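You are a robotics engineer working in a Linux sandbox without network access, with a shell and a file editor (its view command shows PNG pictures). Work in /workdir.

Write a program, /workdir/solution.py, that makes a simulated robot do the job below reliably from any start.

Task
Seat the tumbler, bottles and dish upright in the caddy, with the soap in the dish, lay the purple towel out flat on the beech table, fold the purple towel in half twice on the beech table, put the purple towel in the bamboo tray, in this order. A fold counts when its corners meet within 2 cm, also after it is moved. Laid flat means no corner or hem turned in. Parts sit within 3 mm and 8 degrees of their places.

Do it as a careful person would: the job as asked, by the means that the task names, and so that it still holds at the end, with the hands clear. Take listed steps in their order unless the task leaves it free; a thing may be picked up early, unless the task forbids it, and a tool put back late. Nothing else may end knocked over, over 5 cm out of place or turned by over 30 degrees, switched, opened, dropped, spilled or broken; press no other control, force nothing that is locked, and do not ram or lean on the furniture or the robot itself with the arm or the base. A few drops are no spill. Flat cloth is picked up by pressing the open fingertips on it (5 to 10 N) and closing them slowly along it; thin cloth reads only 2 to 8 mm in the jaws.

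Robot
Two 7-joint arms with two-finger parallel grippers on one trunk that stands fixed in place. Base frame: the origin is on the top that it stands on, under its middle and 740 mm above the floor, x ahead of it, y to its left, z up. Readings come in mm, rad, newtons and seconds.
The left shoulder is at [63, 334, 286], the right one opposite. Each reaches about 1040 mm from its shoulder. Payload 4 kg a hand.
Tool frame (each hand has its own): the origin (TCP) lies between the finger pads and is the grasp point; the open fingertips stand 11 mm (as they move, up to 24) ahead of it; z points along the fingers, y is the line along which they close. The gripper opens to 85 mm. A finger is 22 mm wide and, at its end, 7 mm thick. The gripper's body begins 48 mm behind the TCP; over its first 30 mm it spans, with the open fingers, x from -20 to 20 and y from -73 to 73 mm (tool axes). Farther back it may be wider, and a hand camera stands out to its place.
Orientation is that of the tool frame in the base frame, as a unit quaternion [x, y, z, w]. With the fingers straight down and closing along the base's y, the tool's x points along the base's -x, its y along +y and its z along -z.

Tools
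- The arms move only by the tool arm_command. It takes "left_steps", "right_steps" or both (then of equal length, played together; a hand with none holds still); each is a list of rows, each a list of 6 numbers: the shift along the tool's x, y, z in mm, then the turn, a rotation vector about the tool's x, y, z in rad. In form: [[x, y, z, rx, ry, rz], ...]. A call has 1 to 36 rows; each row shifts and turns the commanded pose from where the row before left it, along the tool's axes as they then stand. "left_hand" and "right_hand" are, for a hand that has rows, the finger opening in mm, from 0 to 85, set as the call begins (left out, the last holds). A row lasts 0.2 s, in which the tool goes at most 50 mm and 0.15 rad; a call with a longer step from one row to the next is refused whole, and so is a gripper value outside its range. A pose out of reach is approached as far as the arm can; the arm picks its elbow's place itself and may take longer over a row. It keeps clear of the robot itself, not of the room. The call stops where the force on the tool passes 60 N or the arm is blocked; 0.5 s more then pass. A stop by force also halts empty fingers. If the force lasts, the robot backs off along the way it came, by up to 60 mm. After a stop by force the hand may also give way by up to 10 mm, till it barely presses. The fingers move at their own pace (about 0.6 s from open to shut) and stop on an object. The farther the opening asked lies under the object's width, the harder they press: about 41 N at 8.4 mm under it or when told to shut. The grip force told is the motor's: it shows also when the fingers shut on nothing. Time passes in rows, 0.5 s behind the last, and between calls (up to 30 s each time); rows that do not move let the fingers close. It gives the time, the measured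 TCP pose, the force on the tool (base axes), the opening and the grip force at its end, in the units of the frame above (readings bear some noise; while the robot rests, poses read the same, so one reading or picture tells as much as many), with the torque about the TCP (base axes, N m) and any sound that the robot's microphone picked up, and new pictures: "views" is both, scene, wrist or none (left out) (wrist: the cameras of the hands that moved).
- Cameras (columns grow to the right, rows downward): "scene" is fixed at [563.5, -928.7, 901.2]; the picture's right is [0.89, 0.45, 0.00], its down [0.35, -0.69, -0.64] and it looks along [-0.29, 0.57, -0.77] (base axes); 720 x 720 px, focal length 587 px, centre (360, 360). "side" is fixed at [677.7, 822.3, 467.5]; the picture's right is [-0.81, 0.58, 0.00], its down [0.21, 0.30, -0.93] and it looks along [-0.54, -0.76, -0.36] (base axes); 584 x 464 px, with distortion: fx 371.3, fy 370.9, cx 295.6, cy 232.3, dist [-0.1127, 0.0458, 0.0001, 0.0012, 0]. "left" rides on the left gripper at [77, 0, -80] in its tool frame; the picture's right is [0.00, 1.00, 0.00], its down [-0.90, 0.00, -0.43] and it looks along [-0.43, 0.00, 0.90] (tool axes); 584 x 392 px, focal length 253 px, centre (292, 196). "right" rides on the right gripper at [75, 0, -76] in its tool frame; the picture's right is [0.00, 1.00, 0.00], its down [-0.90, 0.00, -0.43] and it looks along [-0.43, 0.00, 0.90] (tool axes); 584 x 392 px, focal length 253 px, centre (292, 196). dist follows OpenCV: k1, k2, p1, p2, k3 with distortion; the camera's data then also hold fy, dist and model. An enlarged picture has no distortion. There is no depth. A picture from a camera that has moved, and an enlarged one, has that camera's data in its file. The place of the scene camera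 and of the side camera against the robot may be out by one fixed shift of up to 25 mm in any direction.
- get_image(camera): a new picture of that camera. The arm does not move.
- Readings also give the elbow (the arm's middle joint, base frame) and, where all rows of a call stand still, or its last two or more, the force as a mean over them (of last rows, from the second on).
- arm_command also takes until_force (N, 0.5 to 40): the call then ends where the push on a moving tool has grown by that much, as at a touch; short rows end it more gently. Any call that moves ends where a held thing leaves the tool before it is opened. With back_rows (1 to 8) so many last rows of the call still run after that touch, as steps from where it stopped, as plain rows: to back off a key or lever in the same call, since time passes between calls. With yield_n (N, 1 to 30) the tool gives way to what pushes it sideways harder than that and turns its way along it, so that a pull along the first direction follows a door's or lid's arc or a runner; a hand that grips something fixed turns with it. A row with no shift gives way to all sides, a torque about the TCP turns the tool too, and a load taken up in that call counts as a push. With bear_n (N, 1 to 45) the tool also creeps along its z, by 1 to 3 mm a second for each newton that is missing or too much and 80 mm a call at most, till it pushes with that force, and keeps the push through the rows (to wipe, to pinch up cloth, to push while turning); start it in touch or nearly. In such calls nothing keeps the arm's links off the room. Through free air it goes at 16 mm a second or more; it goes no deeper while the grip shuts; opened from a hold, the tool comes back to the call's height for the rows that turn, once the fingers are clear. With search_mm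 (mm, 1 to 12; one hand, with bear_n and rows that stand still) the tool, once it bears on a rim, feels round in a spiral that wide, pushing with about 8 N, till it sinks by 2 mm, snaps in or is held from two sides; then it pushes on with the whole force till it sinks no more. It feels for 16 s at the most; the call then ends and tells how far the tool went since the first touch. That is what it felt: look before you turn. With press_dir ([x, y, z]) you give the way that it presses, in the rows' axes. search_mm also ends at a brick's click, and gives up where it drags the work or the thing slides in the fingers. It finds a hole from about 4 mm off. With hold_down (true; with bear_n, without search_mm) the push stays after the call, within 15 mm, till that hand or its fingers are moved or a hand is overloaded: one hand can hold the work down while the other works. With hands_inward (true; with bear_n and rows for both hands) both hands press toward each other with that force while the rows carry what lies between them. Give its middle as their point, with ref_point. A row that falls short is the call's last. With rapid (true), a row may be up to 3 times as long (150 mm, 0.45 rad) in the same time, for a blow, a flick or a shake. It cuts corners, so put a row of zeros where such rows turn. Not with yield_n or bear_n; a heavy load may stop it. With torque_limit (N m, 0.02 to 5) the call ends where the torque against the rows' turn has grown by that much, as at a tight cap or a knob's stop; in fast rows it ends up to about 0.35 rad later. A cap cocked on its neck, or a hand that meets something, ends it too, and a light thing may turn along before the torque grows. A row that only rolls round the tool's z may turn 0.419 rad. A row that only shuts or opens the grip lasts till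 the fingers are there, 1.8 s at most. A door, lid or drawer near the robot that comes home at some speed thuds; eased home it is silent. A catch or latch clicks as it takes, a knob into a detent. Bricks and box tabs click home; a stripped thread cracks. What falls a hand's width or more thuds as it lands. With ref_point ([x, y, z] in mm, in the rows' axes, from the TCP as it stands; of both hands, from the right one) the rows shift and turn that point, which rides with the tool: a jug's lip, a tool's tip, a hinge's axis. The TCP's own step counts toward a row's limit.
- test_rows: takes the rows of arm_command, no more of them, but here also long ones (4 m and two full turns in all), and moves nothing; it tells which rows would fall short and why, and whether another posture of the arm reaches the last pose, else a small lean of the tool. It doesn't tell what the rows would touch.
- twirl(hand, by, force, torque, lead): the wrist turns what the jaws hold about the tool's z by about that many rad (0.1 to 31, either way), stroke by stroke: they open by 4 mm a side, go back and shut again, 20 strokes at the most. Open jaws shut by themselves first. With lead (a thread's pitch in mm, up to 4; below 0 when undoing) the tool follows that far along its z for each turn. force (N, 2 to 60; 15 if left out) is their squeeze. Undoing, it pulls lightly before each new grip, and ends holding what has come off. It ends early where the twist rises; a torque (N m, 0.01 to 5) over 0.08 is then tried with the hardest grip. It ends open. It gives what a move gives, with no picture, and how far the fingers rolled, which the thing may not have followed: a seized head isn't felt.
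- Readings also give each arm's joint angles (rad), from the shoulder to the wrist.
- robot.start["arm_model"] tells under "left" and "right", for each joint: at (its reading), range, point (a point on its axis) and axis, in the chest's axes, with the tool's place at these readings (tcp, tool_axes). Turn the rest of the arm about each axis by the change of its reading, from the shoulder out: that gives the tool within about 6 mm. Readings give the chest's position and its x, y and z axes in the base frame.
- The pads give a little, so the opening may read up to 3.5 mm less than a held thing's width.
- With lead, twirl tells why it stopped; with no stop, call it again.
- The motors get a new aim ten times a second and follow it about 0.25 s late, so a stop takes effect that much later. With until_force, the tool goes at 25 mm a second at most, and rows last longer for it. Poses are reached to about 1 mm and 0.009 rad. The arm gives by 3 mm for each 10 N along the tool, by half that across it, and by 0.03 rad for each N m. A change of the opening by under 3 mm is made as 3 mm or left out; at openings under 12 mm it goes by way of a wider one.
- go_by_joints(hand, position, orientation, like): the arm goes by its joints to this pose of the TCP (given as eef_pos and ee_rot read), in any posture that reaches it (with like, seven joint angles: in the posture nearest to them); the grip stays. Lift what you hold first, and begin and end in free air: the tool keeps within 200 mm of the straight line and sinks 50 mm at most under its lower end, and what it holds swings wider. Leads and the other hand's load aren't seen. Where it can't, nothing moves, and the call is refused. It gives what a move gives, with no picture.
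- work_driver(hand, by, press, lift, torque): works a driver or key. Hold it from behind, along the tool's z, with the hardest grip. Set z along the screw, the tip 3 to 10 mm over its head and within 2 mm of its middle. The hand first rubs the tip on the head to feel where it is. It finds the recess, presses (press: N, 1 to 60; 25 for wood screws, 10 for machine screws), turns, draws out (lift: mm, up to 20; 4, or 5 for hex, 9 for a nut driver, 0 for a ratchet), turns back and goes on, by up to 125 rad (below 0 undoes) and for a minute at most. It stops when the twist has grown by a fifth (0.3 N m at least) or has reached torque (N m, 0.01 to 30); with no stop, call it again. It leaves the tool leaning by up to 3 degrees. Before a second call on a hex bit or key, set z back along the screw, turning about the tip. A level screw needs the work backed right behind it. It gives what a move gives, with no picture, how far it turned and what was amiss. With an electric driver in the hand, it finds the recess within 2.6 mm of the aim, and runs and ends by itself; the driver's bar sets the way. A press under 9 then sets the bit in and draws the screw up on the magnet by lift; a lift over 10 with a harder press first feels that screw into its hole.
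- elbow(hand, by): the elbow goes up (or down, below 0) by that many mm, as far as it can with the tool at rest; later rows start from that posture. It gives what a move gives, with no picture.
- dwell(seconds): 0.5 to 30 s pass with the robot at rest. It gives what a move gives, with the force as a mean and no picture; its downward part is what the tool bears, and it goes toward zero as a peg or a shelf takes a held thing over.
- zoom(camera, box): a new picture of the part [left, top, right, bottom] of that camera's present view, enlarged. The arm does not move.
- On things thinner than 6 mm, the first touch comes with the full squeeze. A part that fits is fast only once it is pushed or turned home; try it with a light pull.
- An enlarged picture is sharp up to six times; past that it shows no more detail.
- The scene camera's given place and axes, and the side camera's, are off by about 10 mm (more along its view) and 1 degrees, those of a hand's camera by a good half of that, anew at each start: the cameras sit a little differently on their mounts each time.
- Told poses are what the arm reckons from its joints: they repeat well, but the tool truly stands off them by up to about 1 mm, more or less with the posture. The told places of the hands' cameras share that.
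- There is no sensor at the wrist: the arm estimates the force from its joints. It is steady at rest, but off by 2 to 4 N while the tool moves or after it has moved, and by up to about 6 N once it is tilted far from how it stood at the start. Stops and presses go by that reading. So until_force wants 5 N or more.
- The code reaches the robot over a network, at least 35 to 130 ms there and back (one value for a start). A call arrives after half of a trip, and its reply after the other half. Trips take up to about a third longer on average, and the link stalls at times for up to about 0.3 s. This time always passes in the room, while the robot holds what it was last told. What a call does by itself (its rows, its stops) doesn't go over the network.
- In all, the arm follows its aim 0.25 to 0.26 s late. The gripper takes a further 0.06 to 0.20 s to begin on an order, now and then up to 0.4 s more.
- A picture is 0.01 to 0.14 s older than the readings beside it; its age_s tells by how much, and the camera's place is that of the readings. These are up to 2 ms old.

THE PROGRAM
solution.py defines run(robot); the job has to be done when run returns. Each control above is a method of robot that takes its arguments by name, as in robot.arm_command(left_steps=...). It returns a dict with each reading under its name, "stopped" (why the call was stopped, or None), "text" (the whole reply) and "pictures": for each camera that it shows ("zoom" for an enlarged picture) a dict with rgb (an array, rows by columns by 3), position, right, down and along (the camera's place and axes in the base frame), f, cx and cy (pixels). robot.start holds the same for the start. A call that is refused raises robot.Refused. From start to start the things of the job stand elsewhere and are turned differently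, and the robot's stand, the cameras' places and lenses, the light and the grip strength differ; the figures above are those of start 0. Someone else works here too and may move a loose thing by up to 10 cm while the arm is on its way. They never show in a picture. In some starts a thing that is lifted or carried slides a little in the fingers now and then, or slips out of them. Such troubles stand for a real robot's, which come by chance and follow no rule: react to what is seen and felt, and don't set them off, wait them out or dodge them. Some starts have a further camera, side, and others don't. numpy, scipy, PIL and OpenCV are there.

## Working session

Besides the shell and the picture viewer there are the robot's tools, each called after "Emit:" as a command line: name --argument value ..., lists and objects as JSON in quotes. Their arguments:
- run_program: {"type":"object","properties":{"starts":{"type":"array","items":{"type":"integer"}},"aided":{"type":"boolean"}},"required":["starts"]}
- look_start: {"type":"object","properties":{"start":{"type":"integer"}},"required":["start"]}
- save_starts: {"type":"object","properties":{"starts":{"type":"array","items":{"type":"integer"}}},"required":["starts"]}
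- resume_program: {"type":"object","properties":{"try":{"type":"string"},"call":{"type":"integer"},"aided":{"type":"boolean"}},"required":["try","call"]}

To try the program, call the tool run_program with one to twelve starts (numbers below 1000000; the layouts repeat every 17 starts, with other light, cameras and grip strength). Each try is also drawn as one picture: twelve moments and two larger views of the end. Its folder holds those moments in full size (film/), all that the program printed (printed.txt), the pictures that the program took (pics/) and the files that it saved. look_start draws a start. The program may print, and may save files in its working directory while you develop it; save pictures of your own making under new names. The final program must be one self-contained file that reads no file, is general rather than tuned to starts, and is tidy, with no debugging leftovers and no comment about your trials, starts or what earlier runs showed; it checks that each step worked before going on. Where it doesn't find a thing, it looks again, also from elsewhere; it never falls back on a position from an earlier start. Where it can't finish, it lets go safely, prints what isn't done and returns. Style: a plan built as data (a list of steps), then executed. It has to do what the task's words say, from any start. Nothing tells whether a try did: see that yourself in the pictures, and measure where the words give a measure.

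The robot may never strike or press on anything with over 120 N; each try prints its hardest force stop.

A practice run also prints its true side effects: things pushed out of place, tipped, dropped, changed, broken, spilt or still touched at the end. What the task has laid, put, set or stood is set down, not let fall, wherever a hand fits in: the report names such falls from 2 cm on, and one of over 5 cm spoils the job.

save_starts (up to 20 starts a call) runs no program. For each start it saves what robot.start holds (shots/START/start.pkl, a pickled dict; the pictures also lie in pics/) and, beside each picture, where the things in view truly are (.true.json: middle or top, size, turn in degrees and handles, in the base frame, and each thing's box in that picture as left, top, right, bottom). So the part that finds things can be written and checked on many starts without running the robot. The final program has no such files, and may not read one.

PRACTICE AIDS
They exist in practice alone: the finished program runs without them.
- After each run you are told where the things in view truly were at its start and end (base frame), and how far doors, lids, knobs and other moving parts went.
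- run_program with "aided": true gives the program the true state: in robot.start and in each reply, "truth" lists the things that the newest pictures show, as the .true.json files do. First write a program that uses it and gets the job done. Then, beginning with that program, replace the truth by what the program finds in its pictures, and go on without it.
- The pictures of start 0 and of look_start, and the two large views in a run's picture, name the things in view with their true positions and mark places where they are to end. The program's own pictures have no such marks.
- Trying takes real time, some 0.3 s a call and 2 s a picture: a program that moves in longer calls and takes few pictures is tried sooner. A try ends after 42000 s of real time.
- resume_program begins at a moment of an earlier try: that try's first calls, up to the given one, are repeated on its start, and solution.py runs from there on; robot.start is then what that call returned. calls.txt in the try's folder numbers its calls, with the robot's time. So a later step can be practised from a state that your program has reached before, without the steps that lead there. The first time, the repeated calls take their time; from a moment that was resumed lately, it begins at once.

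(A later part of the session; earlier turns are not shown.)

```bash
cd /workdir; cat dev/p1_core.py
```

```text
"""Fills the bathroom caddy, then spreads the towel, folds it twice and puts it in the tray.

Lengths are in mm and angles in degrees, in the robot's base frame.
"""
from collections import namedtuple
from copy import copy
from itertools import combinations, product

import cv2
import numpy as np
from scipy import ndimage
from scipy.optimize import least_squares
from scipy.spatial.transform import Rotation

LEFT, RIGHT = 'left', 'right'
HANDS = (LEFT, RIGHT)
OTHER = {LEFT: RIGHT, RIGHT: LEFT}
SIDE = {LEFT: 1, RIGHT: -1}
SHOULDER = {LEFT: np.array([60., 330., 286.]), RIGHT: np.array([60., -330., 286.])}
UPPER_ARM, FOREARM, WRIST_TO_TCP = 420.8, 314.3, 309.5
WIDE_OPEN = 85
TABLE_FRONT = 570.
TOOL_DOWN = np.diag([-1., 1., -1.])
UP = np.array([0., 0., 1.])
CUBE = np.array(list(product((-1., 1.), repeat=3)))


class Trouble(Exception):
    """A step did not work as it should."""


# ---------------------------------------------------------------- geometry

def wrap(angle):
    return (angle + 180) % 360 - 180


def direction(angle):
    return np.array([np.cos(np.radians(angle)), np.sin(np.radians(angle))])


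def bearing(vector):
    return np.degrees(np.arctan2(vector[1], vector[0]))


def length(vector):
    return np.linalg.norm(vector, axis=-1)


def unit(vector):
    return vector / np.maximum(length(vector), 1e-9)[..., None]


def across(vector):
    """The plane vector turned a quarter turn to the left."""
    return np.stack([-vector[..., 1], vector[..., 0]], axis=-1)


def cross(a, b):
    return a[..., 0] * b[..., 1] - a[..., 1] * b[..., 0]


def turn(vector):
    return Rotation.from_rotvec(vector, degrees=True).as_matrix()


def tool_axes(yaw, lean=(0., 0.)):
    return turn([lean[1], -lean[0], 0]) @ turn([0, 0, yaw]) @ TOOL_DOWN


class Pose(namedtuple('Pose', 'position yaw lean', defaults=[(0., 0.)])):
    """A tool pose. The hand camera looks the way of `yaw`; the fingers point down,
    tipped toward the plane vector `lean` by that vector's length in degrees."""

    @property
    def axes(self):
        return tool_axes(self.yaw, self.lean)


def pose_of(position, axes):
    lean = np.degrees(np.arccos(np.clip(-axes[2, 2], -1, 1))) * direction(bearing(axes[:, 2]))
    upright = turn([lean[1], -lean[0], 0]).T @ axes
    return Pose(np.array(position, float), bearing(-upright[:, 0]), lean)


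def finger_reach(opening):
    """How far the fingertips stand ahead of the TCP."""
    return np.sqrt(3266 - (opening / 2 - 5.5) ** 2) - 32.9


def heading(hand, position):
    return bearing(np.asarray(position[:2]) - SHOULDER[hand][:2])


def wrist_twist(hand, position, yaw):
    """About the last joint's angle; the joint cannot pass half a turn."""
    return wrap(yaw - heading(hand, position) - 180)


def between(hand, first, last, count):
    """Evenly spaced poses from one to another, with the wrist turning the way that it can."""
    ends = [[*p.position, heading(hand, p.position) + 180 + wrist_twist(hand, p.position, p.yaw), *p.lean] for p in (first, last)]
    return [Pose(q[:3], q[3], q[4:]) for q in np.linspace(*ends, count)]


def easier_yaw(hand, position, yaw):
    """Of the two yaws with the same closing line, the one that twists the wrist less."""
    return min((yaw, yaw + 180), key=lambda y: abs(wrist_twist(hand, position, y)))


def elbow_and_wrist(hand, position, axes):
    """Where these joints are with the elbow up."""
    wrist = position - WRIST_TO_TCP * axes[:, 2] - SHOULDER[hand]
    span = np.clip(length(wrist), 110, 734)
    slope = (np.arctan2(length(wrist[:2]), wrist[2])
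             - np.arccos((UPPER_ARM ** 2 + span ** 2 - FOREARM ** 2) / (2 * UPPER_ARM * span)))
    return SHOULDER[hand] + UPPER_ARM * np.r_[np.sin(slope) * unit(wrist[:2]), np.cos(slope)], SHOULDER[hand] + wrist


def last_joint(hand, pose):
    """The last joint's angle, also for a leaning tool."""
    elbow, wrist = elbow_and_wrist(hand, pose.position, pose.axes)
    return bearing((wrist - elbow) @ pose.axes)


def reach_margin(hand, position, axes):
    """Positive where the arm takes this pose with ease and its elbow stays over the table."""
    elbow, wrist = elbow_and_wrist(hand, position, axes)
    span, radius = length(wrist - SHOULDER[hand]), length((wrist - SHOULDER[hand])[:2])
    bend = np.degrees(np.arccos(np.clip(unit(wrist - elbow) @ axes[:, 2], -1, 1)))
    return min(span - 265, 705 - span, 3 * (110 - bend), elbow[0] + 80, radius - 70)


def balls(start, end, radius):
    """A rod as a row of balls (x, y, z, radius)."""
    count = int(length(np.subtract(end, start)) / radius) + 2
    return np.column_stack([np.linspace(start, end, count), np.full(count, float(radius))])


def gap(these, those):
    return np.min(length(these[:, None, :3] - those[:, :3]) - these[:, None, 3] - those[:, 3])


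HAND_BODY = np.vstack([
    balls((0, 0, -310), (0, 0, -115), 46),      # wrist
    balls((0, -50, -70), (0, 50, -70), 22),     # knuckles
    balls((-45, 0, -85), (-45, 0, -115), 20),   # cable box
    balls((45, 0, -110), (80, 0, -88), 19),     # camera
    balls((62, -32, -152), (62, 32, -152), 24)])
HAND_SHAPE = np.vstack([HAND_BODY, balls((0, 0, -50), (0, 0, 10), 16)])
TRUNK_SHAPE = np.vstack([
    balls((0, 0, 0), (0, 0, 900), 18), balls((0, 0, 0), (0, 0, 30), 46), balls((-90, 0, 108), (45, 0, 108), 26),
    *[balls(shoulder * (1, 1, 0), shoulder, 52) for shoulder in SHOULDER.values()]])


def hand_shape(position, axes):
    return np.column_stack([position + HAND_SHAPE[:, :3] @ axes.T, HAND_SHAPE[:, 3]])


def arm_shape(hand, position, axes):
    elbow, wrist = elbow_and_wrist(hand, position, axes)
    return np.vstack([balls(SHOULDER[hand], elbow, 50), balls(elbow, wrist, 46), hand_shape(position, axes)])


def arms_gap(poses):
    return gap(*(arm_shape(hand, poses[hand].position, poses[hand].axes) for hand in HANDS))


# ---------------------------------------------------------------- the arms

class Arms:
    """Motion and readings."""

    def __init__(self, robot):
        self.robot = robot
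        self.state = dict(robot.start)
        self.lenses = {hand: self._lens(hand) for hand in HANDS}
        self.table_colour = {hand: np.zeros(3) for hand in HANDS}
        self.obstacles = TRUNK_SHAPE

    def call(self, name, **arguments):
        try:
            reply = getattr(self.robot, name)(**arguments)
        except self.robot.Refused as refusal:
            raise Trouble(f'{name} was refused: {refusal}') from refusal
        self.state.update(reply)
        return reply

    def position(self, hand):
        return np.array(self.state[f'{hand}_eef_pos'], float)

    def axes(self, hand):
        return Rotation.from_quat(self.state[f'{hand}_ee_rot']).as_matrix()

    def pose(self, hand):
        return pose_of(self.position(hand), self.axes(hand))

    def poses(self):
        return {hand: self.pose(hand) for hand in HANDS}

    def opening(self, hand):
        return self.state[f'{hand}_opening']

    def force(self, hand):
        return np.array(self.state[f'{hand}_contact_force'], float)

    def reachable(self, hand, point, yaw, along=None, lean=(0., 0.), ahead=0.):
        """The pose with the point so far ahead of the TCP, and the least further lean (along a line) that it needs."""
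        lines = [direction(heading(hand, point)), direction(0)] if along is None else [along]
        for tip, line in product(sorted(range(-45, 76, 3), key=abs), lines):
            axes = tool_axes(yaw, lean + tip * line)
            position = np.asarray(point, float) - ahead * axes[:, 2]
            if reach_margin(hand, position, axes) > 0 and gap(hand_shape(position, axes), self.obstacles) > 10:
                return Pose(position, yaw, lean + tip * line)
        raise Trouble(f'the {hand} hand cannot reach {np.round(point)}')

    def shifted(self, hand, shift):
        pose = self.pose(hand)
        return self.reachable(hand, pose.position + shift, pose.yaw, lean=pose.lean)

    def at_height(self, hand, height):
        pose = self.pose(hand)
        return self.reachable(hand, (*pose.position[:2], height), pose.yaw)

    def in_the_open(self, hand, height):
        """The pose at this height over the hand, brought out from between the arms' bases and off the other hand."""
        x, _, z = self.position(hand)
        return self.shifted(hand, (max(250 - x, 0), 60 * SIDE[hand] * (arms_gap(self.poses()) < 80), height - z))

    def _waypoints(self, hand, poses):
        """The present pose and the given ones as vectors, each yaw wound into the wrist's range."""
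        here = self.pose(hand)
        joint = -SIDE[hand] * np.degrees(self.state[f'{hand}_joint angles'][6])
        twists = [joint + wrap(wrist_twist(hand, here.position, here.yaw) - joint)]
        for previous, pose in zip([here] + poses, poses):
            twist = wrist_twist(hand, pose.position, pose.yaw)
            if abs(wrap(pose.yaw - previous.yaw)) < 1:
                twist = twists[-1] + wrap(twist - twists[-1])
            twists.append(twist)
        return np.array([[*pose.position, heading(hand, pose.position) + 180 + twist, *pose.lean]
                         for pose, twist in zip([here] + poses, twists)])

    def _check_way(self, tracks):
        """Refuses a move that would bring a hand against an obstacle, or the arms against each other."""
        gaps = []
        for moment in zip(*tracks.values()):
            poses = self.poses() | dict(zip(tracks, moment))
            gaps.append([arms_gap(poses)] + [gap(hand_shape(p.position, p.axes), self.obstacles) for p in moment])
        if np.any(np.min(gaps, axis=0) < np.minimum(gaps[0], 0) - 2):
            raise Trouble('the way is not clear')

    def raise_elbow(self, hand):
        """Brings an elbow that has wandered back to where the clearance checks take it to be."""
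        elbow, _ = elbow_and_wrist(hand, self.position(hand), self.axes(hand))
        if length(elbow - self.state[f'{hand}_elbow']) > 90:
            self.call('elbow', hand=hand, by=float(elbow[2] - self.state[f'{hand}_elbow'][2] + 10))

    def move(self, paths, step=45., swing=8., openings=None, rest=0, **options):
        """Takes each hand through its poses. Returns whether a touch that was asked for ended the move."""
        paths = {hand: path if isinstance(path, list) else [path] for hand, path in paths.items()}
        points = {hand: self._waypoints(hand, path) for hand, path in paths.items()}
        legs = np.array([np.diff(p, axis=0) for p in points.values()])
        counts = np.ceil(np.maximum(length(legs[..., :3]) / step, 1.03 * length(legs[..., 3:]) / swing).max(axis=0))
        times = np.concatenate([[0]] + [i + np.arange(1, n + 1) / n for i, n in enumerate(np.maximum(counts, 1))])
        tracks, rows = {}, {}
        for hand, p in points.items():
            line = np.array([np.interp(times, np.arange(len(p)), column) for column in p.T]).T
            track = tracks[hand] = [Pose(q[:3], q[3], q[4:]) for q in line]
            rows[hand] = [[*(a.axes.T @ (b.position - a.position)), *Rotation.from_matrix(a.axes.T @ b.axes).as_rotvec()]
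                          for a, b in zip(track, track[1:])] + [[0.] * 6] * rest
        self._check_way(tracks)
        options.update({f'{hand}_hand': float(np.clip(width, 0, WIDE_OPEN)) for hand, width in (openings or {}).items()})
        for first in range(0, len(times) - 1 + rest, 36):
            part = {f'{hand}_steps': np.array(r[first:first + 36]).tolist() for hand, r in rows.items()}
            stopped = self.call('arm_command', **part, **options)['stopped']
            if stopped and 'until_force' in options and 'left the tool' not in stopped:
                return True
            if stopped:
                raise Trouble(stopped)
        for hand, p in points.items():
            if length(self.position(hand) - p[-1, :3]) > 20:
                raise Trouble(f'the {hand} hand fell short of {np.round(p[-1, :3])}')
            if p[-1, 2] > 200:
                self.raise_elbow(hand)
        return False

    def straighten(self, hand):
        """Brings an arm that hangs free back into its usual posture if its joints have wandered from that."""
        joints, here = np.array(self.state[f'{hand}_joint angles']), self.pose(hand)
        flipped = joints[5] < 0 or abs(joints[4]) > 2.2
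        if flipped:
            here = Pose(np.r_[here.position[:2], max(here.position[2], 320.)], heading(hand, here.position) + 180)
            joints[4:] = 0., 1.5, 0.
        if flipped or abs(joints[2]) > 0.85:
            elbow, wrist = elbow_and_wrist(hand, here.position, here.axes)
            upper, fore = unit(elbow - SHOULDER[hand]), unit(wrist - elbow)
            facing = heading(hand, wrist)
            joints[:4] = -SIDE[hand] * np.radians(facing), np.arcsin(upper[:2] @ direction(facing)), 0., np.arccos(upper @ fore)
            self.call('go_by_joints', hand=hand, position=here.position.tolist(),
                      orientation=Rotation.from_matrix(here.axes).as_quat().tolist(), like=joints.tolist())

    def grip(self, openings, rows=1, **options):
        for hand, width in openings.items():
            options.update({f'{hand}_hand': float(np.clip(width, 0, WIDE_OPEN)), f'{hand}_steps': [[0.] * 6] * rows})
        return self.call('arm_command', **options)

    def view(self, hand, points=None):
        """A picture from a hand's camera, enlarged to the given points if there are any."""
        if points is None:
            picture = self.call('get_image', camera=hand)['pictures'][hand]
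        else:
            lens = self.lenses[hand]
            pixels = np.clip(lens.pixel((points - self.position(hand)) @ self.axes(hand)), 0, lens.size)
            half = lens.size / 2 * np.clip(np.max((np.ptp(pixels, axis=0) + 16) / lens.size), 0.2, 1)
            middle = np.clip((pixels.min(axis=0) + pixels.max(axis=0)) / 2, half, lens.size - half)
            box = np.round(np.r_[middle - half, middle + half]).astype(int).tolist()
            picture = self.call('zoom', camera=hand, box=box)['pictures']['zoom']
        return View(picture, self.axes(hand), self.lenses[hand].fix, self.table_colour[hand])

    def _lens(self, hand):
        """The first view of a hand's camera, put into the tool's frame."""
        picture, axes = dict(self.state['pictures'][hand]), self.axes(hand)
        picture['position'] = picture['position'] - self.position(hand)
        picture.update({key: np.dot(picture[key], axes) for key in ('position', 'right', 'down', 'along')})
        return View(picture, np.eye(3), np.zeros(6))

    def calibrate(self, centres):
        """Turns each hand about its camera, finds how the camera sits on its mount, and returns the views."""
        views = {hand: [] for hand in centres}
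        for spin, tip in ((-85, 0), (0, 20), (0, -20), (85, 0)):
            poses = {}
            for hand, centre in centres.items():
                yaw = heading(hand, centre) + 180 + SIDE[hand] * spin
                lean = tip * across(direction(yaw)) - 8 * direction(yaw)
                poses[hand] = Pose(centre - tool_axes(yaw, lean) @ self.lenses[hand].origin, yaw, lean)
            self.move(poses, openings={hand: WIDE_OPEN for hand in centres}, rest=1)
            for hand in centres:
                views[hand].append(self.view(hand))
        for hand, centre in centres.items():
            self.lenses[hand].refit(align(views[hand], centre[:2]))
            self.table_colour[hand] += table_colour(views[hand], centre[:2])
        return views


# ---------------------------------------------------------------- pictures

class View:
    """A picture with its camera; `fix` is the camera's shift and turn on its mount."""

    def __init__(self, picture, mount, fix, table=(0., 0., 0.)):
        self.table_colour, self._tinted = table, {}
        self.rgb = np.asarray(picture['rgb'])
        self.focal = float(picture['f'])
        self.centre = np.array([picture['cx'], picture['cy']], float) - 0.5
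        self.size = np.array(self.rgb.shape[1::-1])
        self.mount = mount
        self.hidden = np.zeros(self.rgb.shape[:2], np.uint8)
        self.told_origin = np.array(picture['position'], float)
        told = np.array([picture['right'], picture['down'], picture['along']], float).T
        self.told_axes = Rotation.from_matrix(told).as_matrix()
        self.refit(fix)

    def refit(self, fix):
        self.fix = fix
        self.origin = self.told_origin + self.mount @ fix[:3]
        self.axes = turn(self.mount @ fix[3:]) @ self.told_axes

    def pixel(self, points):
        local = (np.asarray(points) - self.origin) @ self.axes
        return self.centre + self.focal * local[..., :2] / np.maximum(local[..., 2:], 1.)

    def ray(self, pixels):
        flat = (np.asarray(pixels, float) - self.centre) / self.focal
        return unit(flat @ self.axes[:, :2].T + self.axes[:, 2])

    def on_plane(self, pixels, height):
        ray = self.ray(pixels)
        return self.origin + ray * ((height - self.origin[2]) / np.minimum(ray[..., 2], -0.05))[..., None]

    def logs(self, blur=0.8):
        """The logarithms of red, green and blue."""
        return np.moveaxis(np.log(cv2.GaussianBlur(self.rgb.astype(np.float32), (0, 0), blur) + 8), 2, 0)

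    def tinted(self, tint):
        """The weighted sum of the colours' logarithms, less that of the table."""
        if tuple(tint) not in self._tinted:
            self._tinted[tuple(tint)] = np.float32(np.tensordot(tint, self.logs(), 1) - np.dot(tint, self.table_colour))
        return self._tinted[tuple(tint)]

    def without(self, shapes):
        """This view, less what lies behind some convex shapes, each given by its points."""
        view = copy(self)
        view.hidden = self.hidden.copy()
        for points in shapes:
            cv2.fillConvexPoly(view.hidden, cv2.convexHull(np.int32(np.clip(self.pixel(points), -9999, 9999))), 1)
        return view

    def clear(self, pixels, margin=3):
        """Which pixels lie in the picture and are not hidden, as by the camera's own open fingers."""
        column, row = np.moveaxis(np.clip(pixels, 0, self.size - 1).astype(int), -1, 0)
        inside = np.all((pixels >= margin) & (pixels < self.size - margin), axis=-1) & (self.hidden[row, column] == 0)
        in_tool = self.ray(pixels) @ self.mount
        ahead, aside = -in_tool[..., 0] / in_tool[..., 2], np.abs(in_tool[..., 1] / in_tool[..., 2])
        return inside & (ahead < np.where(aside < 0.36, 1.25, 0.66))


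def sample(image, pixels):
    pixels = np.asarray(pixels)
    return ndimage.map_coordinates(image, [pixels[..., 1], pixels[..., 0]], order=1, mode='nearest')


def lifted(points, height):
    """Plane points as points in space at the given height."""
    points = np.asarray(points, float)
    return np.concatenate([points, np.full(points.shape[:-1] + (1,), float(height))], axis=-1)



def table_colour(views, middle):
    """The logarithms of red, green and blue on the table, which is most of what is bright round a spot."""
    spots = lifted(middle + np.stack(np.meshgrid(*[np.arange(-210, 211, 10)] * 2), axis=-1), 0)
    logs = np.hstack([[sample(log, pixels[view.clear(pixels)]) for log in view.logs()]
                      for view, pixels in ((view, view.pixel(spots)) for view in views)])
    return np.median(logs[:, logs[0] > np.median(logs[0])], axis=1)


def align(views, middle):
    """The camera's shift and turn on its mount that make views from one spot agree; the views take it on."""
    xs, ys = np.arange(middle[0] - 260, TABLE_FRONT + 20, 1.5), middle[1] + np.arange(-260, 260, 1.5)
    grid = lifted(np.stack(np.meshgrid(xs, ys), axis=-1), 8)
    greys = [view.logs(0.6).mean(axis=0) for view in views]
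    clear = [ndimage.binary_erosion(view.clear(view.pixel(grid)), iterations=12)[::3, ::3] for view in views]
    usual = np.array([5, 5, 5, 0.5, 0.5, 0.5])

    def mismatch(fix, blur):
        plans = []
        for view, grey in zip(views, greys):
            view.refit(fix * usual)
            plan = cv2.remap(grey, view.pixel(grid).astype(np.float32), None, cv2.INTER_CUBIC, None, cv2.BORDER_REPLICATE)
            plans.append((cv2.GaussianBlur(plan, (0, 0), blur) - cv2.GaussianBlur(plan, (0, 0), 2.5 * blur))[::3, ::3])
        return np.concatenate([40 * (plans[i] - plans[j])[clear[i] & clear[j]]
                               for i, j in combinations(range(len(views)), 2)] + [fix])

    fix = np.zeros(6)
    for blur in (6, 6, 6, 3, 3, 3, 1.5, 1.5, 1.2, 1.2):
        errors = mismatch(fix, blur)
        slopes = np.column_stack([(mismatch(fix + step, blur) - errors) / 0.1 for step in 0.1 * np.eye(6)])
        weights = 1 / np.sqrt(1 + errors ** 2)
        fix -= np.linalg.lstsq(slopes * weights[:, None], errors * weights, rcond=None)[0]
    for view in views:
        view.refit(fix * usual)
    return fix * usual
```

```bash
cd /workdir; sed -n 128,300p dev/p3_towel.py
```

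```text
            if size > 190:
                found.append(Edge(*(corner.point, end)[::way], whole))
        return found

    def rectangle(self):
        """The least rectangle round the outline: middle, direction of its side nearest to x, and its two sizes."""
        middle, sizes, angle = cv2.minAreaRect(self.points.astype(np.float32))
        quarters = round(angle / 90)
        return np.array(middle), direction(angle - 90 * quarters), np.array(sizes[::-1] if quarters % 2 else sizes)

    def quadrangle(self):
        """Where the lines along the four sides meet: the rear right corner, then on round to the left."""
        middle, way, sizes = self.rectangle()
        local, lines = (self.points - middle) @ np.column_stack([way, across(way)]), []
        for axis, sign in ((0, -1), (1, -1), (0, 1), (1, 1)):
            side = (sign * local[:, axis] > 0) & (np.abs(local[:, 1 - axis]) < sizes[1 - axis] / 2 - 30)
            lines.append(fit_line(self.points[side])[:2])
        return np.array([p + u * cross(q - p, v) / cross(u, v) for (p, u), (q, v) in zip(lines, lines[1:] + lines[:1])])


def fit_line(points):
    """A point of the best line, its direction from the first point to the last, and the points' scatter about it."""
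    middle = points.mean(axis=0)
    way = np.linalg.svd(points - middle, full_matrices=False)[2][0]
    way = way * np.sign(way @ (points[-1] - points[0]))
    return middle, way, cross(way, points - middle).std()


# ---------------------------------------------------------------- handling the towel

FINGERTIP = 23.     # ahead of the TCP
PINCH_OPENING, PINCH_FORCE, HEM_INSET = 60, 9, 42.
UPRIGHT = np.zeros(2)
FLAT_REAR = 64.
HANG_X, HANG_Y, HANG_HEIGHT, TIP_HEIGHT = 440., -50., 775., 240.


def level(hand, position, roll, tilt=90., swing=0.):
    """A pose that points toward the other arm's side, with the camera below (roll 0) or above (roll 180)."""
    return Pose(np.array(position, float), 180 + swing + SIDE[hand] * (90 - roll), tilt * direction(swing - 90 * SIDE[hand]))


def from_the_front(hang, x, y, thickness=CLOTH):
    """Legs that hang a cloth down before the table and draw it over the front edge till the hands are at (x, y)."""
    up = [(TABLE_FRONT - 30, y, hang + 45)] + 4 * [(TABLE_FRONT + 55, y, hang + 45)] + [(TABLE_FRONT + 55, y, hang - 50)]
    out = [(TABLE_FRONT + 40 - hang + slope * share * hang, y, share * hang) for share, slope in ((0.7, 0.85), (0.47, 0.7), (0.24, 0.6))]
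    return (up, UPRIGHT), (out + [(x + 50, y, thickness + 36), (x - 3, y, thickness + 24), (x, y, thickness + 8)], UPRIGHT)


def with_a_sweep(hang, start, end, thickness=CLOTH, tilt=0):
    """Legs that hang a cloth over `start`, brush its hem along the table, and draw it down till the hands are at `end`."""
    start, end = np.array(start, float), np.array(end, float)
    way = unit(end - start)
    up = [(*(start + 60 * way), hang + 50), (*start, hang + 35)]
    out = [(*(start + 100 * way), hang - 35), (*(end - 30 * way), thickness + 36), (*(end + 3 * way), thickness + 24), (*end, thickness + 8)]
    return (up, -tilt * way), (out, -tilt * way)


class TowelWork:
    """Works the towel in the free lane of the table between the caddy (at y = low) and the tray (at y = high)."""

    def __init__(self, arms, low, high):
        self.arms, self.low, self.high = arms, low, high
        self.middle = (low + high) / 2
        self.flat_y = float(np.clip(-60., low + 180, high - 165))
        self.fold_y = float(np.clip(-50., low + 245, high - 175))

    # ---- looking

    def park(self, hand):
        return self.arms.reachable(hand, (400, self.middle + 340 * SIDE[hand], 330), 180)

    def park_both(self):
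        self.arms.move({hand: self.park(hand) for hand in HANDS})
        for hand in HANDS:
            self.arms.straighten(hand)

    def survey(self, cloth_height=CLOTH, spot=None):
        """The towel's outline, as whole as can be had, with the hands empty."""
        arms, outlines = self.arms, []
        spot = (330, self.flat_y) if spot is None else spot
        spares = [(430, self.high), (430, self.low), (200, self.middle)]
        for yaw, height in ((270, 370), (180, 420), (270, 440), (180, 440), (270, 440)):
            hand = LEFT if spot[1] > self.high - 100 else RIGHT
            arms.move({hand: arms.reachable(hand, (*(spot - 20 * direction(yaw)), height), yaw), OTHER[hand]: self.park(OTHER[hand])},
                      openings={hand: WIDE_OPEN})
            try:
                outlines.append(Outline(arms.view(hand), cloth_height))
            except Trouble:
                spares.append(spares.pop(0))
                spot = spares[-1]
                continue
            if outlines[-1].seen.all():
                return outlines[-1]
            if len(outlines) == 3:
                break
            spot = np.clip(outlines[-1].middle, (220, self.low), (480, self.high + 100))
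        if not outlines:
            raise Trouble('the towel was not found')
        return max(outlines, key=lambda outline: outline.area)

    def is_free(self, point, margin):
        return self.low + margin < point[1] < self.high - margin and 60 + margin < point[0] < TABLE_FRONT - margin

    # ---- holding

    def holds(self, hand):
        return 0.9 < self.arms.opening(hand) < 45

    def carry(self, paths, step=35., **options):
        self.arms.move(paths, step=step, **options)
        if not all(self.holds(hand) for hand in paths):
            raise Trouble('the cloth slipped out')

    def pinch(self, paths, opening=PINCH_OPENING, force=PINCH_FORCE):
        """Brings the open fingertips down along the paths, presses them on the cloth and shuts them."""
        arms = self.arms
        for extra in (0, 4, 7):
            arms.move(paths, openings={hand: opening + extra for hand in paths})
            arms.grip({hand: opening + extra for hand in paths}, rows=2, bear_n=force + extra)
            arms.grip({hand: 0 for hand in paths}, bear_n=force + extra)
            paths = {hand: [arms.shifted(hand, 20 * UP), path[-1]] for hand, path in paths.items()
                     if not (arms.opening(hand) > 3.2 and self.holds(hand))}
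            if not paths:
                return
        raise Trouble('the jaws caught no cloth')

    def release(self, hands, opening=WIDE_OPEN, follow=(0., 0.)):
        """Lets go, moving by `follow` as the fingers open and keeping the lower finger off the table, and rises."""
        arms = self.arms
        arms.move({hand: arms.shifted(hand, (*follow, opening / 2 * abs(arms.axes(hand)[2, 1]))) for hand in hands},
                  step=10, rest=2, openings={hand: opening for hand in hands})
        self.rise(hands)

    def rise(self, hands):
        self.arms.move({hand: [self.arms.shifted(hand, 70 * UP), self.arms.in_the_open(hand, 260)] for hand in hands})

    def put_down(self):
        """Lowers whatever cloth the hands hold onto the lane, lets go and takes the hands away."""
        arms = self.arms
        holding = [hand for hand in HANDS if self.holds(hand)]
        if holding and max(arms.position(hand)[2] for hand in holding) < 90:
            self.release(holding)
            holding = []
        for hand in sorted(set(HANDS) - set(holding), key=lambda h: -arms.position(h)[2]):
            clear = arms.shifted(hand, max(0, 240 - arms.position(hand)[2]) * UP)
            arms.move({hand: [clear, self.park(hand)]}, openings={hand: WIDE_OPEN})
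        if holding:
            aside = 130 * (len(holding) - 1)
            arms.move({hand: [arms.reachable(hand, (370, self.middle + aside * SIDE[hand], z), 180) for z in (420, 70)]
                       for hand in holding}, step=35)
            self.release(holding)

    # ---- from a heap to a towel folded along its diagonal

    def hang_from(self, outline, attempt):
        """One hand pinches the towel at a corner, or else at an end, and holds it up. Returns that hand."""
        arms = self.arms
        spots = {index: outline.points[index] + 40 * outline.inward(index) for index in range(0, len(outline.points), 3)}
        free = [index for index, spot in spots.items() if self.is_free(spot, 40)]
        if not free:
            raise Trouble('no part of the towel lies free')
        index = max(free, key=lambda i: outline.points[i] @ direction(137 * attempt))
        hand = LEFT if spots[index][1] > self.high - 120 else RIGHT
        yaw = easier_yaw(hand, spots[index], bearing(outline.inward(index)))
        self.park_both()
        self.pinch({hand: [arms.reachable(hand, (*spots[index], z), yaw, direction(yaw), ahead=FINGERTIP)
                           for z in (180, 60, 12)]})
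        self.carry({hand: [arms.at_height(hand, 330), level(hand, (HANG_X, HANG_Y, HANG_HEIGHT), 180)]}, rest=4)
        return hand

    def take_tip(self, hand):
        """Takes the lowest tip of the towel that hangs from the other hand, and returns the distance between the grips."""
```

```bash
cd /workdir; cat dev/x19.py; cat dev/dbg.py; cat dev/x14.py; cat dev/ed.py dev/mk.py; cat /tmp/dry/t1.py; cat dev/fake.py
```

```text
def NOTE(*a): log('   #', *a)
def scene(arms): arms.call('get_image', camera='scene')
def side(arms):
    try: arms.call('get_image', camera='side')
    except Trouble: pass
def LOOK(arms): side(arms); arms.view(LEFT)
def flatten(w, k, limit=130):
    arms = w.arms; opens = 0; lays = 0
    for attempt in range(10):
        try:
            o = w.survey()
            log('RECT', o.rectangle(), int(o.area), [(c.point.round().tolist(), round(c.angle)) for c in o.corners(60, 120)], own(arms))
            if w.is_flat(o): return o
            edges = [e for e in o.edges() if not e.is_long] if o.area > 90000 else []
            log('EDGES', [(e.start.round().tolist(), e.end.round().tolist(), e.whole, round(length(e.end - e.start))) for e in edges])
            out = lambda e: -across(unit(e.end - e.start))[0]
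            rear = [e for e in edges if e.whole and out(e) < -0.9]
            if rear and o.points[:, 0].max() > TABLE_FRONT + 5 and (rear[0].start + rear[0].end)[0] / 2 > FLAT_REAR + 20:
                print('drag', end=' '); w.draw_back(rear[0]); continue
            plans = [(2 * e.whole + length(e.end - e.start) / 1000 + 1.2 * out(e), w.plan_lay(o, e, True)) for e in edges] if lays < 2 else []
            plans = [p for p in plans if p[1]]
            if plans:
                lays += 1; print('forward', end=' '); w.drape(max(plans, key=lambda p: p[0])[1], (30, 0))
            elif arms.state['time'] > limit - 60: return None
            else:
                opens += 1; lays = 0; print('open', end=' ')
                w.open_up(o, opens - 1)
        except Trouble as t:
            log('TROUBLE', t); print('trouble', str(t)[:50], end=' '); scene(arms); w.put_down()
    return None
_carry = TowelWork.carry
def carry(self, paths, **k):
    _carry(self, paths, **k)
    if {'turn_over', 'put_in'} & set(callers()): side(self.arms)
TowelWork.carry = carry
_tt = TowelWork.take_tip
def take_tip(self, hand):
    d = _tt(self, hand); log('TIP', round(d)); return d
TowelWork.take_tip = take_tip
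def gaps(arms):
    c = np.array(own(arms)[0], float); return {f'{i}{j}': int(length(c[i, :2] - c[j, :2])) for i in range(4) for j in range(i)}
FOLD2 = [(47, 70, 10, 22), (28, 80, 10, 22), (52, 80, 10, 25), (30, 72, 10, 25), (47, 70, 10, 25), (32, 85, 12, 22)]
def folds(w, o, tray, k):
    arms = w.arms
    w.fold_lengthwise(o)
    o = w.survey(8, (400, w.fold_y)); log('FOLD1', o.rectangle(), own(arms), gaps(arms)); print('\nfold1', gaps(arms))
    q = o.quadrangle()
    w.turn_over(q[[3, 2]], q[[0, 1]], 2 * CLOTH, *FOLD2[k]); y = q[0, 1] + 110
    o = w.survey(16, (o.middle[0], y)); log('FOLD2', o.rectangle(), own(arms), gaps(arms)); print('fold2', gaps(arms))
    if max(gaps(arms).values() or [0]) > 45: return
    tc = np.array(tray['top'][:2]); ta = direction(tray['yaw'] - 90); ta = ta * np.sign(ta[0])
    w.put_in(o, tc, ta, 80, 12)
    o = w.survey(22, tc); log('TRAY', o.rectangle(), tc, own(arms), gaps(arms)); print('tray', gaps(arms))
def setup(robot):
    arms = Arms(robot); low, high, tray = true_lane(arms); w = TowelWork(arms, low, high)
    cd = truth(arms, 'caddy')[0]; ax = direction(cd['yaw'] + 90)
    arms.obstacles = np.vstack([TRUNK_SHAPE] + [balls((*(cd['centre'][:2] - 110 * ax), z), (*(cd['centre'][:2] + 110 * ax), z), 42) for z in (20, 70)])
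    return arms, w, tray, cd
ORDER = {}
def run(robot):
    arms, w, tray, cd = setup(robot); k = ORDER.get(tuple(int(x) for x in cd['centre'][:2]), 0); log('K', k, w.low, w.high)
    try:
        for h in HANDS: arms.straighten(h)
        arms.calibrate({RIGHT: np.array([350, -480, 380.]), LEFT: np.array([380, 60, 380.])})
        log('FIX', {h: l.fix.tolist() for h, l in arms.lenses.items()}, {h: c.tolist() for h, c in arms.table_colour.items()})
        o = flatten(w, k)
        if o is None: print('not flat'); return
        print('flat at', round(arms.state['time']), end=' ')
        folds(w, o, tray, k)
    except Exception as t:
        log('TROUBLE', traceback.format_exc()); print('failed', str(t)[:80]); scene(arms)

# ======== development overlay
import sys, time, pickle, traceback
np.set_printoptions(precision=1, suppress=True, linewidth=200)
LOG = open('log.txt', 'w'); T0 = time.time(); COUNT = [0]
def log(*a): print(*a, file=LOG, flush=True)
def truth(arms, name): return [t for t in arms.state.get('truth') or [] if name in t['name']]
def own(arms):
    t = [t for t in truth(arms, 'towel') if 'own_corners' in t]
    return (np.array(t[0]['own_corners']).astype(int).tolist(), t[0]['lies_open']) if t else ''
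def callers():
    f = sys._getframe(2); out = []
    while f and f.f_code.co_name != 'run':
        if f.f_code.co_name not in ('move', 'call', 'grip', 'view', 'carry', '<dictcomp>', '<listcomp>', '<lambda>'): out.append(f.f_code.co_name)
        f = f.f_back
    return out[::-1]
_call = Arms.call
def call(self, name, **k):
    r = _call(self, name, **k); COUNT[0] += 1; who = callers(); self.tag = f"{COUNT[0]:03d}_" + '_'.join(who[-2:])
    if name in ('get_image', 'zoom'):
        p = list(r['pictures'].values())[0]
        pickle.dump(dict(p, camera=k['camera'], fix={h: l.fix for h, l in self.lenses.items()}, colour=self.table_colour, truth=r.get('truth'), last={k: v for k, v in self.state.items() if k not in ('pictures', 'arm_model')}), open(self.tag + '.pkl', 'wb'))
        cv2.imwrite(self.tag + '.png', p['rgb'][:, :, ::-1]); log(self.tag, 'PIC', k['camera'])
    else:
        hs = [h for h in HANDS if h + '_steps' in k or k.get('hand') == h]
        log(self.tag, f"t{r['time']:.0f}", *[f"{h[0].upper()}{self.position(h).round().astype(int).tolist()}w{self.opening(h):.1f}F{length(self.force(h)):.0f}" for h in hs],
            str(own(self)).replace(' ', '') if SHOW_TOWEL[0] else '', ('STOP ' + r['stopped'][:90]) if r.get('stopped') else '', r.get('sound') or '')
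    return r
Arms.call = call
SHOW_TOWEL = [True]
def box(c, s, yaw): return np.array(c[:2]) + np.array([[i * s[0] / 2, j * s[1] / 2] for i in (-1, 1) for j in (-1, 1)]) @ turn([0, 0, yaw])[:2, :2].T
def true_lane(arms):
    c, r = truth(arms, 'caddy')[0], truth(arms, 'tray')[0]
    return box(c['centre'], c['size'], c['yaw'])[:, 1].max(), box(r['top'], (200, 300), r['yaw'])[:, 1].min(), r

KINDS = {'caddy': CADDY, 'tumbler': TUMBLER, 'bottle': BOTTLE, 'dish': DISH, 'soap': SOAP}
ARMS = []
def show(a):
    if isinstance(a, Thing):
        T = [t for t in ARMS[0].state.get('truth') or [] if t['name'].split()[-1] == a.kind.name and 'centre' in t]
        s = f"{a.kind.name[:4]}{a.middle.round().astype(int).tolist()}t{a.tilt:.1f}".replace(' ', '')
        if T:
            t = min(T, key=lambda t: length(t['centre'] - a.middle)); e = a.middle - t['centre']
            s += f"/{t['tilt']} e({e[0]:.1f},{e[1]:.1f},{e[2]:.1f})"
            if a.kind.size[0] != a.kind.size[1]: s += f"y{wrap(2 * (bearing(a.axes[:, 1]) - t['yaw'])) / 2:.1f}"
        return s
    if isinstance(a, Transfer): return f"{a.part.kind.name} c{a.cost:.0f} to {a.seat.middle.round()} t{a.seat.tilt:.0f} lean {length(a.pick.lean):.0f}/{length(a.place.lean):.0f} yaw {a.pick.yaw:.0f}/{a.place.yaw:.0f} h{a.height}"
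    return str(a.round(1)) if isinstance(a, np.ndarray) else f'{a:.2f}' if isinstance(a, float) else str(a)
def NOTE(*a): log('   #', *[show(x) for x in a])
N = [0]
def SPOIL(goal, up):
    N[0] += 1
    if (N[0] + ODD[0]) % 2 or N[0] > 6: return goal
    d = 4 * unit(np.cross(goal.axes[:, 1], up)) * (1 if N[0] % 4 < 2 else -1); log('   # SPOIL', d); return offset(goal, d)
ODD = [0]
def run(robot):
    ODD[0] = int(robot.start['truth'][1]['centre'][0]) % 2
    arms = Arms(robot); SHOW_TOWEL[0] = False; ARMS[:] = [arms]; work = CaddyWork(arms); troubles = []
    try:
        for h in HANDS: arms.straighten(h)
        arms.calibrate({RIGHT: np.array([350, -480, 380.]), LEFT: np.array([380, 60, 380.])}); log('FIX', {h: l.fix.round(2).tolist() for h, l in arms.lenses.items()})
        arms.move({LEFT: arms.reachable(LEFT, (400, 300, 330), 180)})
        work.measure_up(); log('FIX', arms.lenses[RIGHT].fix.round(2).tolist()); NOTE('measured', work.caddy)
        while len(work.seated()) < 6 and len(troubles) < 4:
            try: work.seat_next(); log('SEATED', len(work.seated()))
            except Trouble as t:
                troubles.append(f'{COUNT[0]}:{t}'); log('TROUBLE', t); work.recover()
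        work.go(arms.reachable(RIGHT, (330, -520, 300), 90))
        print('seated', len(work.seated()), 't', round(arms.state['time']), troubles)
    except Exception as t:
        log('FAIL', traceback.format_exc()); print('failed', str(t)[:80], troubles)
def edit(f):
    global s,F
    s=open('/workdir/dev/'+f).read(); F='/workdir/dev/'+f
def rep(a,b):
    global s
    assert s.count(a)==1,(s.count(a),a)
    s=s.replace(a,b); open(F,'w').write(s)
def cut(a,b,new):
    global s
    i=s.index(a); j=s.index(b,i); s=s[:i]+new+s[j:]; open(F,'w').write(s)
# python3 dev/mk.py xNN start... : builds solution.py, with ORDER = variant index by caddy position
import sys,json,glob
src=''.join(open('/workdir/dev/'+f+'.py').read() for f in ('p1_core','p2a_see','p2_caddy','p3_towel','dbg',sys.argv[1]))
O={}
for i,k in enumerate(sys.argv[2:]):
    c=[t for t in json.load(open(glob.glob(f'/workdir/shots/{int(k)%17}/pics/*scene.true.json')[0]))['things'] if 'caddy' in t['name']][0]
    O[tuple(int(x) for x in c['centre'][:2])]=i
open('/workdir/solution.py','w').write(src.replace('ORDER = {}','ORDER = '+repr(O)))
import warnings; warnings.simplefilter("ignore")
import sys; sys.path[:0]=['/workdir','/workdir/dev']
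import fake, solution as S, numpy as np, traceback, builtins
S.pickle=type('P',(),{'dump':staticmethod(lambda *a:0)}); S.cv2.imwrite=lambda *a:0; S.open=lambda *a:builtins.open('/dev/null','wb')
for k in map(int,sys.argv[1:]):
    r=fake.Robot(k); arms,w,tray,cd=S.setup(r); low,high=w.low,w.high
    S.align=lambda v,m:np.zeros(6); S.scene=S.side=lambda a:None; S.print=lambda *a,**k:0
    print('== start',k,round(low),round(high),'side' in r.start['pictures'])
    def T(name,f):
        try: f()
        except S.Trouble as t: print('  TROUBLE',name,t,[ (x.name,x.lineno) for x in traceback.extract_tb(t.__traceback__)][2:-1]); w.put_down()
    for h in S.HANDS: arms.straighten(h)
    T('cal',lambda:arms.calibrate({S.RIGHT: np.array([350, -480, 380.]), S.LEFT: np.array([380, 60, 380.])}))
    r.size=(300,200); r.mid=(302,(low+high)/2)
    ob=w.lay_by_ear
    def lbe():
        h=arms.position('right')[:2]; r.size=(500,300); r.turn=35; r.mid=h+(-5,-10)+250*S.direction(35)+150*S.direction(125)
        ob(); r.turn=0
    w.lay_by_ear=lbe
    T('open',lambda:w.open_up(w.survey(),0)); r.turn=0
    r.size=(494,300); r.mid=(312,w.flat_y)
    o=w.survey()
    e=max([e for e in o.edges() if not e.is_long],key=lambda e:e.start[0]+e.end[0])
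    T('forward',lambda:w.drape(w.plan_lay(o,e,True),(0,0)))
    r.size=(490,300); r.mid=(380,w.flat_y); o2=w.survey(); e=min(o2.edges(),key=lambda e:e.start[0]+e.end[0]); T('drag',lambda:w.draw_back(e))
    sv=w.survey; S.gaps=lambda a:{}
    seq=iter([((250,300),(415,w.fold_y)),((250,150),(415,w.fold_y-40)),((250,150),tray['top'][:2])])
    def survey(*a): r.size,r.mid=next(seq); return sv(*a)
    w.survey=survey; r.size=(494,300); r.mid=(284,w.flat_y)
    T('folds',lambda:S.folds(w,o,tray,k%6))
# kinematic dry run: python dev/fake.py start  (pictures are synthetic: a flat towel) - catches plain bugs
import traceback,pickle,sys,json,glob,numpy as np
from scipy.spatial.transform import Rotation as Rot
import os, solution as S; VERB=os.environ.get('V')
class Robot:
    class Refused(Exception): pass
    def __init__(s,k):
        s.start=pickle.load(open(f'/workdir/shots/{k}/start.pkl','rb')); s.st={k:v for k,v in s.start.items()}
        s.start['truth']=json.load(open(glob.glob(f'/workdir/shots/{k}/pics/*scene.true.json')[0]))['things']; s.st['truth']=s.start['truth']
    def fk(s,h,q):
        a=s.start['arm_model'][h]; R=np.eye(3); t=np.zeros(3); P=[];A=[]
        for k in range(7):
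            p=R@a['point'][k]+t; ax=R@a['axis'][k]; ax/=np.linalg.norm(ax); P.append(p); A.append(ax)
            Q=Rot.from_rotvec(ax*(q[k]-a['at'][k])).as_matrix(); R=Q@R; t=Q@(t-p)+p
        c=np.array(s.start['chest position'])
        return R@a['tcp']+t+c, R@np.array(a['tool_axes']).T, np.array(P)+c, np.array(A)
    def ik(s,h,q,p,R,n=5,pull=.05):
        lo,hi=np.array(s.start['arm_model'][h]['range']).T
        for it in range(n):
            x,M,P,A=s.fk(h,q); e=np.r_[(p-x)/300,Rot.from_matrix(R@M.T).as_rotvec()]
            J=np.vstack([np.cross(A,x-P).T/300,A.T]); Ji=J.T@np.linalg.inv(J@J.T+1e-4*np.eye(6))
            g=np.zeros(7); g[2]=-pull*q[2]; g+=0.3*(np.maximum(lo+.15-q,0)-np.maximum(q-hi+.15,0))
            q=np.clip(q+np.clip(Ji@e+(np.eye(7)-Ji@J)@g,-.3,.3),lo,hi)
        x,M,P,A=s.fk(h,q); return q,np.linalg.norm(p-x)+300*np.linalg.norm(Rot.from_matrix(R@M.T).as_rotvec()),P[3]
    def arm_command(s,**k):
        for h in('left','right'):
            if h+'_steps' in k:
                rows=np.array(k[h+'_steps']); assert 1<=len(rows)<=36
                assert np.linalg.norm(rows[:,:3],axis=1).max()<=50.01 and np.linalg.norm(rows[:,3:],axis=1).max()<=0.15
                p=np.array(s.st[h+'_eef_pos']); R=Rot.from_quat(s.st[h+'_ee_rot']); q=np.array(s.st[h+'_joint angles']); worst=(0,); back=(0,)
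                for r in rows:
                    p=p+R.apply(r[:3]); R=R*Rot.from_rotvec(r[3:]); q,e,el=s.ik(h,q,p,R.as_matrix(),3)
                    worst=max(worst,(round(e),p.round().tolist(),np.degrees(q).round().astype(int).tolist())); back=min(back,(round(el[0]),p.round().tolist()))
                who=[f.name for f in traceback.extract_stack()[:-1] if f.name not in('call','move','carry','T','<lambda>','<module>')][-2:]
                if VERB: print('   ',h[0],who,p.round(),np.degrees(q).round(),S.pose_of(p,R.as_matrix())[1:])
                if worst[0]>12: print('  LIMIT',h,worst,who)
                if back[0]<-120: print('  ELBOW',h,back,who)
                s.st[h+'_eef_pos']=p.tolist(); s.st[h+'_ee_rot']=R.as_quat().tolist(); s.st[h+'_joint angles']=q.tolist(); s.st[h+'_elbow']=el.tolist()
                if h+'_hand' in k: s.st[h+'_opening']=max(k[h+'_hand'],5)
        s.st['time']+=1; return dict(s.st,stopped=None,text='')
    def elbow(s,hand,by):
        q,e,el=s.ik(hand,np.array(s.st[hand+'_joint angles']),np.array(s.st[hand+'_eef_pos']),Rot.from_quat(s.st[hand+'_ee_rot']).as_matrix(),25,.4)
        s.st[hand+'_joint angles']=q.tolist(); s.st[hand+'_elbow']=el.tolist(); return dict(s.st,stopped=None)
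    def go_by_joints(s,hand,position,orientation,like): s.st[hand+'_eef_pos']=position; s.st[hand+'_ee_rot']=orientation; s.st[hand+'_joint angles']=s.ik(hand,np.array(like),np.array(position),Rot.from_quat(orientation).as_matrix(),40)[0].tolist(); return dict(s.st,stopped=None)
    def get_image(s,camera):
        p=dict(s.start['pictures'][camera])
        if camera in('left','right'):
            R0=Rot.from_quat(s.start[camera+'_ee_rot']); R=Rot.from_quat(s.st[camera+'_ee_rot'])*R0.inv()
            p['position']=R.apply(np.array(p['position'])-s.start[camera+'_eef_pos'])+s.st[camera+'_eef_pos']
            for a in('right','down','along'): p[a]=R.apply(p[a])
            v,u=np.mgrid[:392,:584]+.5; d=p['along']+((u-p['cx'])/p['f'])[...,None]*p['right']+((v-p['cy'])/p['f'])[...,None]*p['down']
            q=p['position']+d*(-p['position'][2]/np.minimum(d[...,2],-.01))[...,None]
            u=S.direction(s.turn); m=(abs((q[...,:2]-s.mid)@u)<s.size[0]/2)&(abs((q[...,:2]-s.mid)@S.across(u))<s.size[1]/2)
            if abs(Rot.from_quat(s.st[camera+'_ee_rot']).as_matrix()[2,2])<.3:
                o=np.array(s.st[('left' if camera=='right' else 'right')+'_eef_pos']); t=(o[1]-p['position'][1])/d[...,1]; q=p['position']+d*t[...,None]
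                m=(t>0)&(abs(q[...,0]-o[0])<np.minimum(q[...,2]-(o[2]-540),80))&(q[...,2]<o[2])
            p['rgb']=np.where(m[...,None],np.uint8([120,70,160]),np.uint8([200,180,140]))
        return dict(s.st,pictures={camera:p},stopped=None)
    size=(500,300); turn=0; mid=(310,-70)
```

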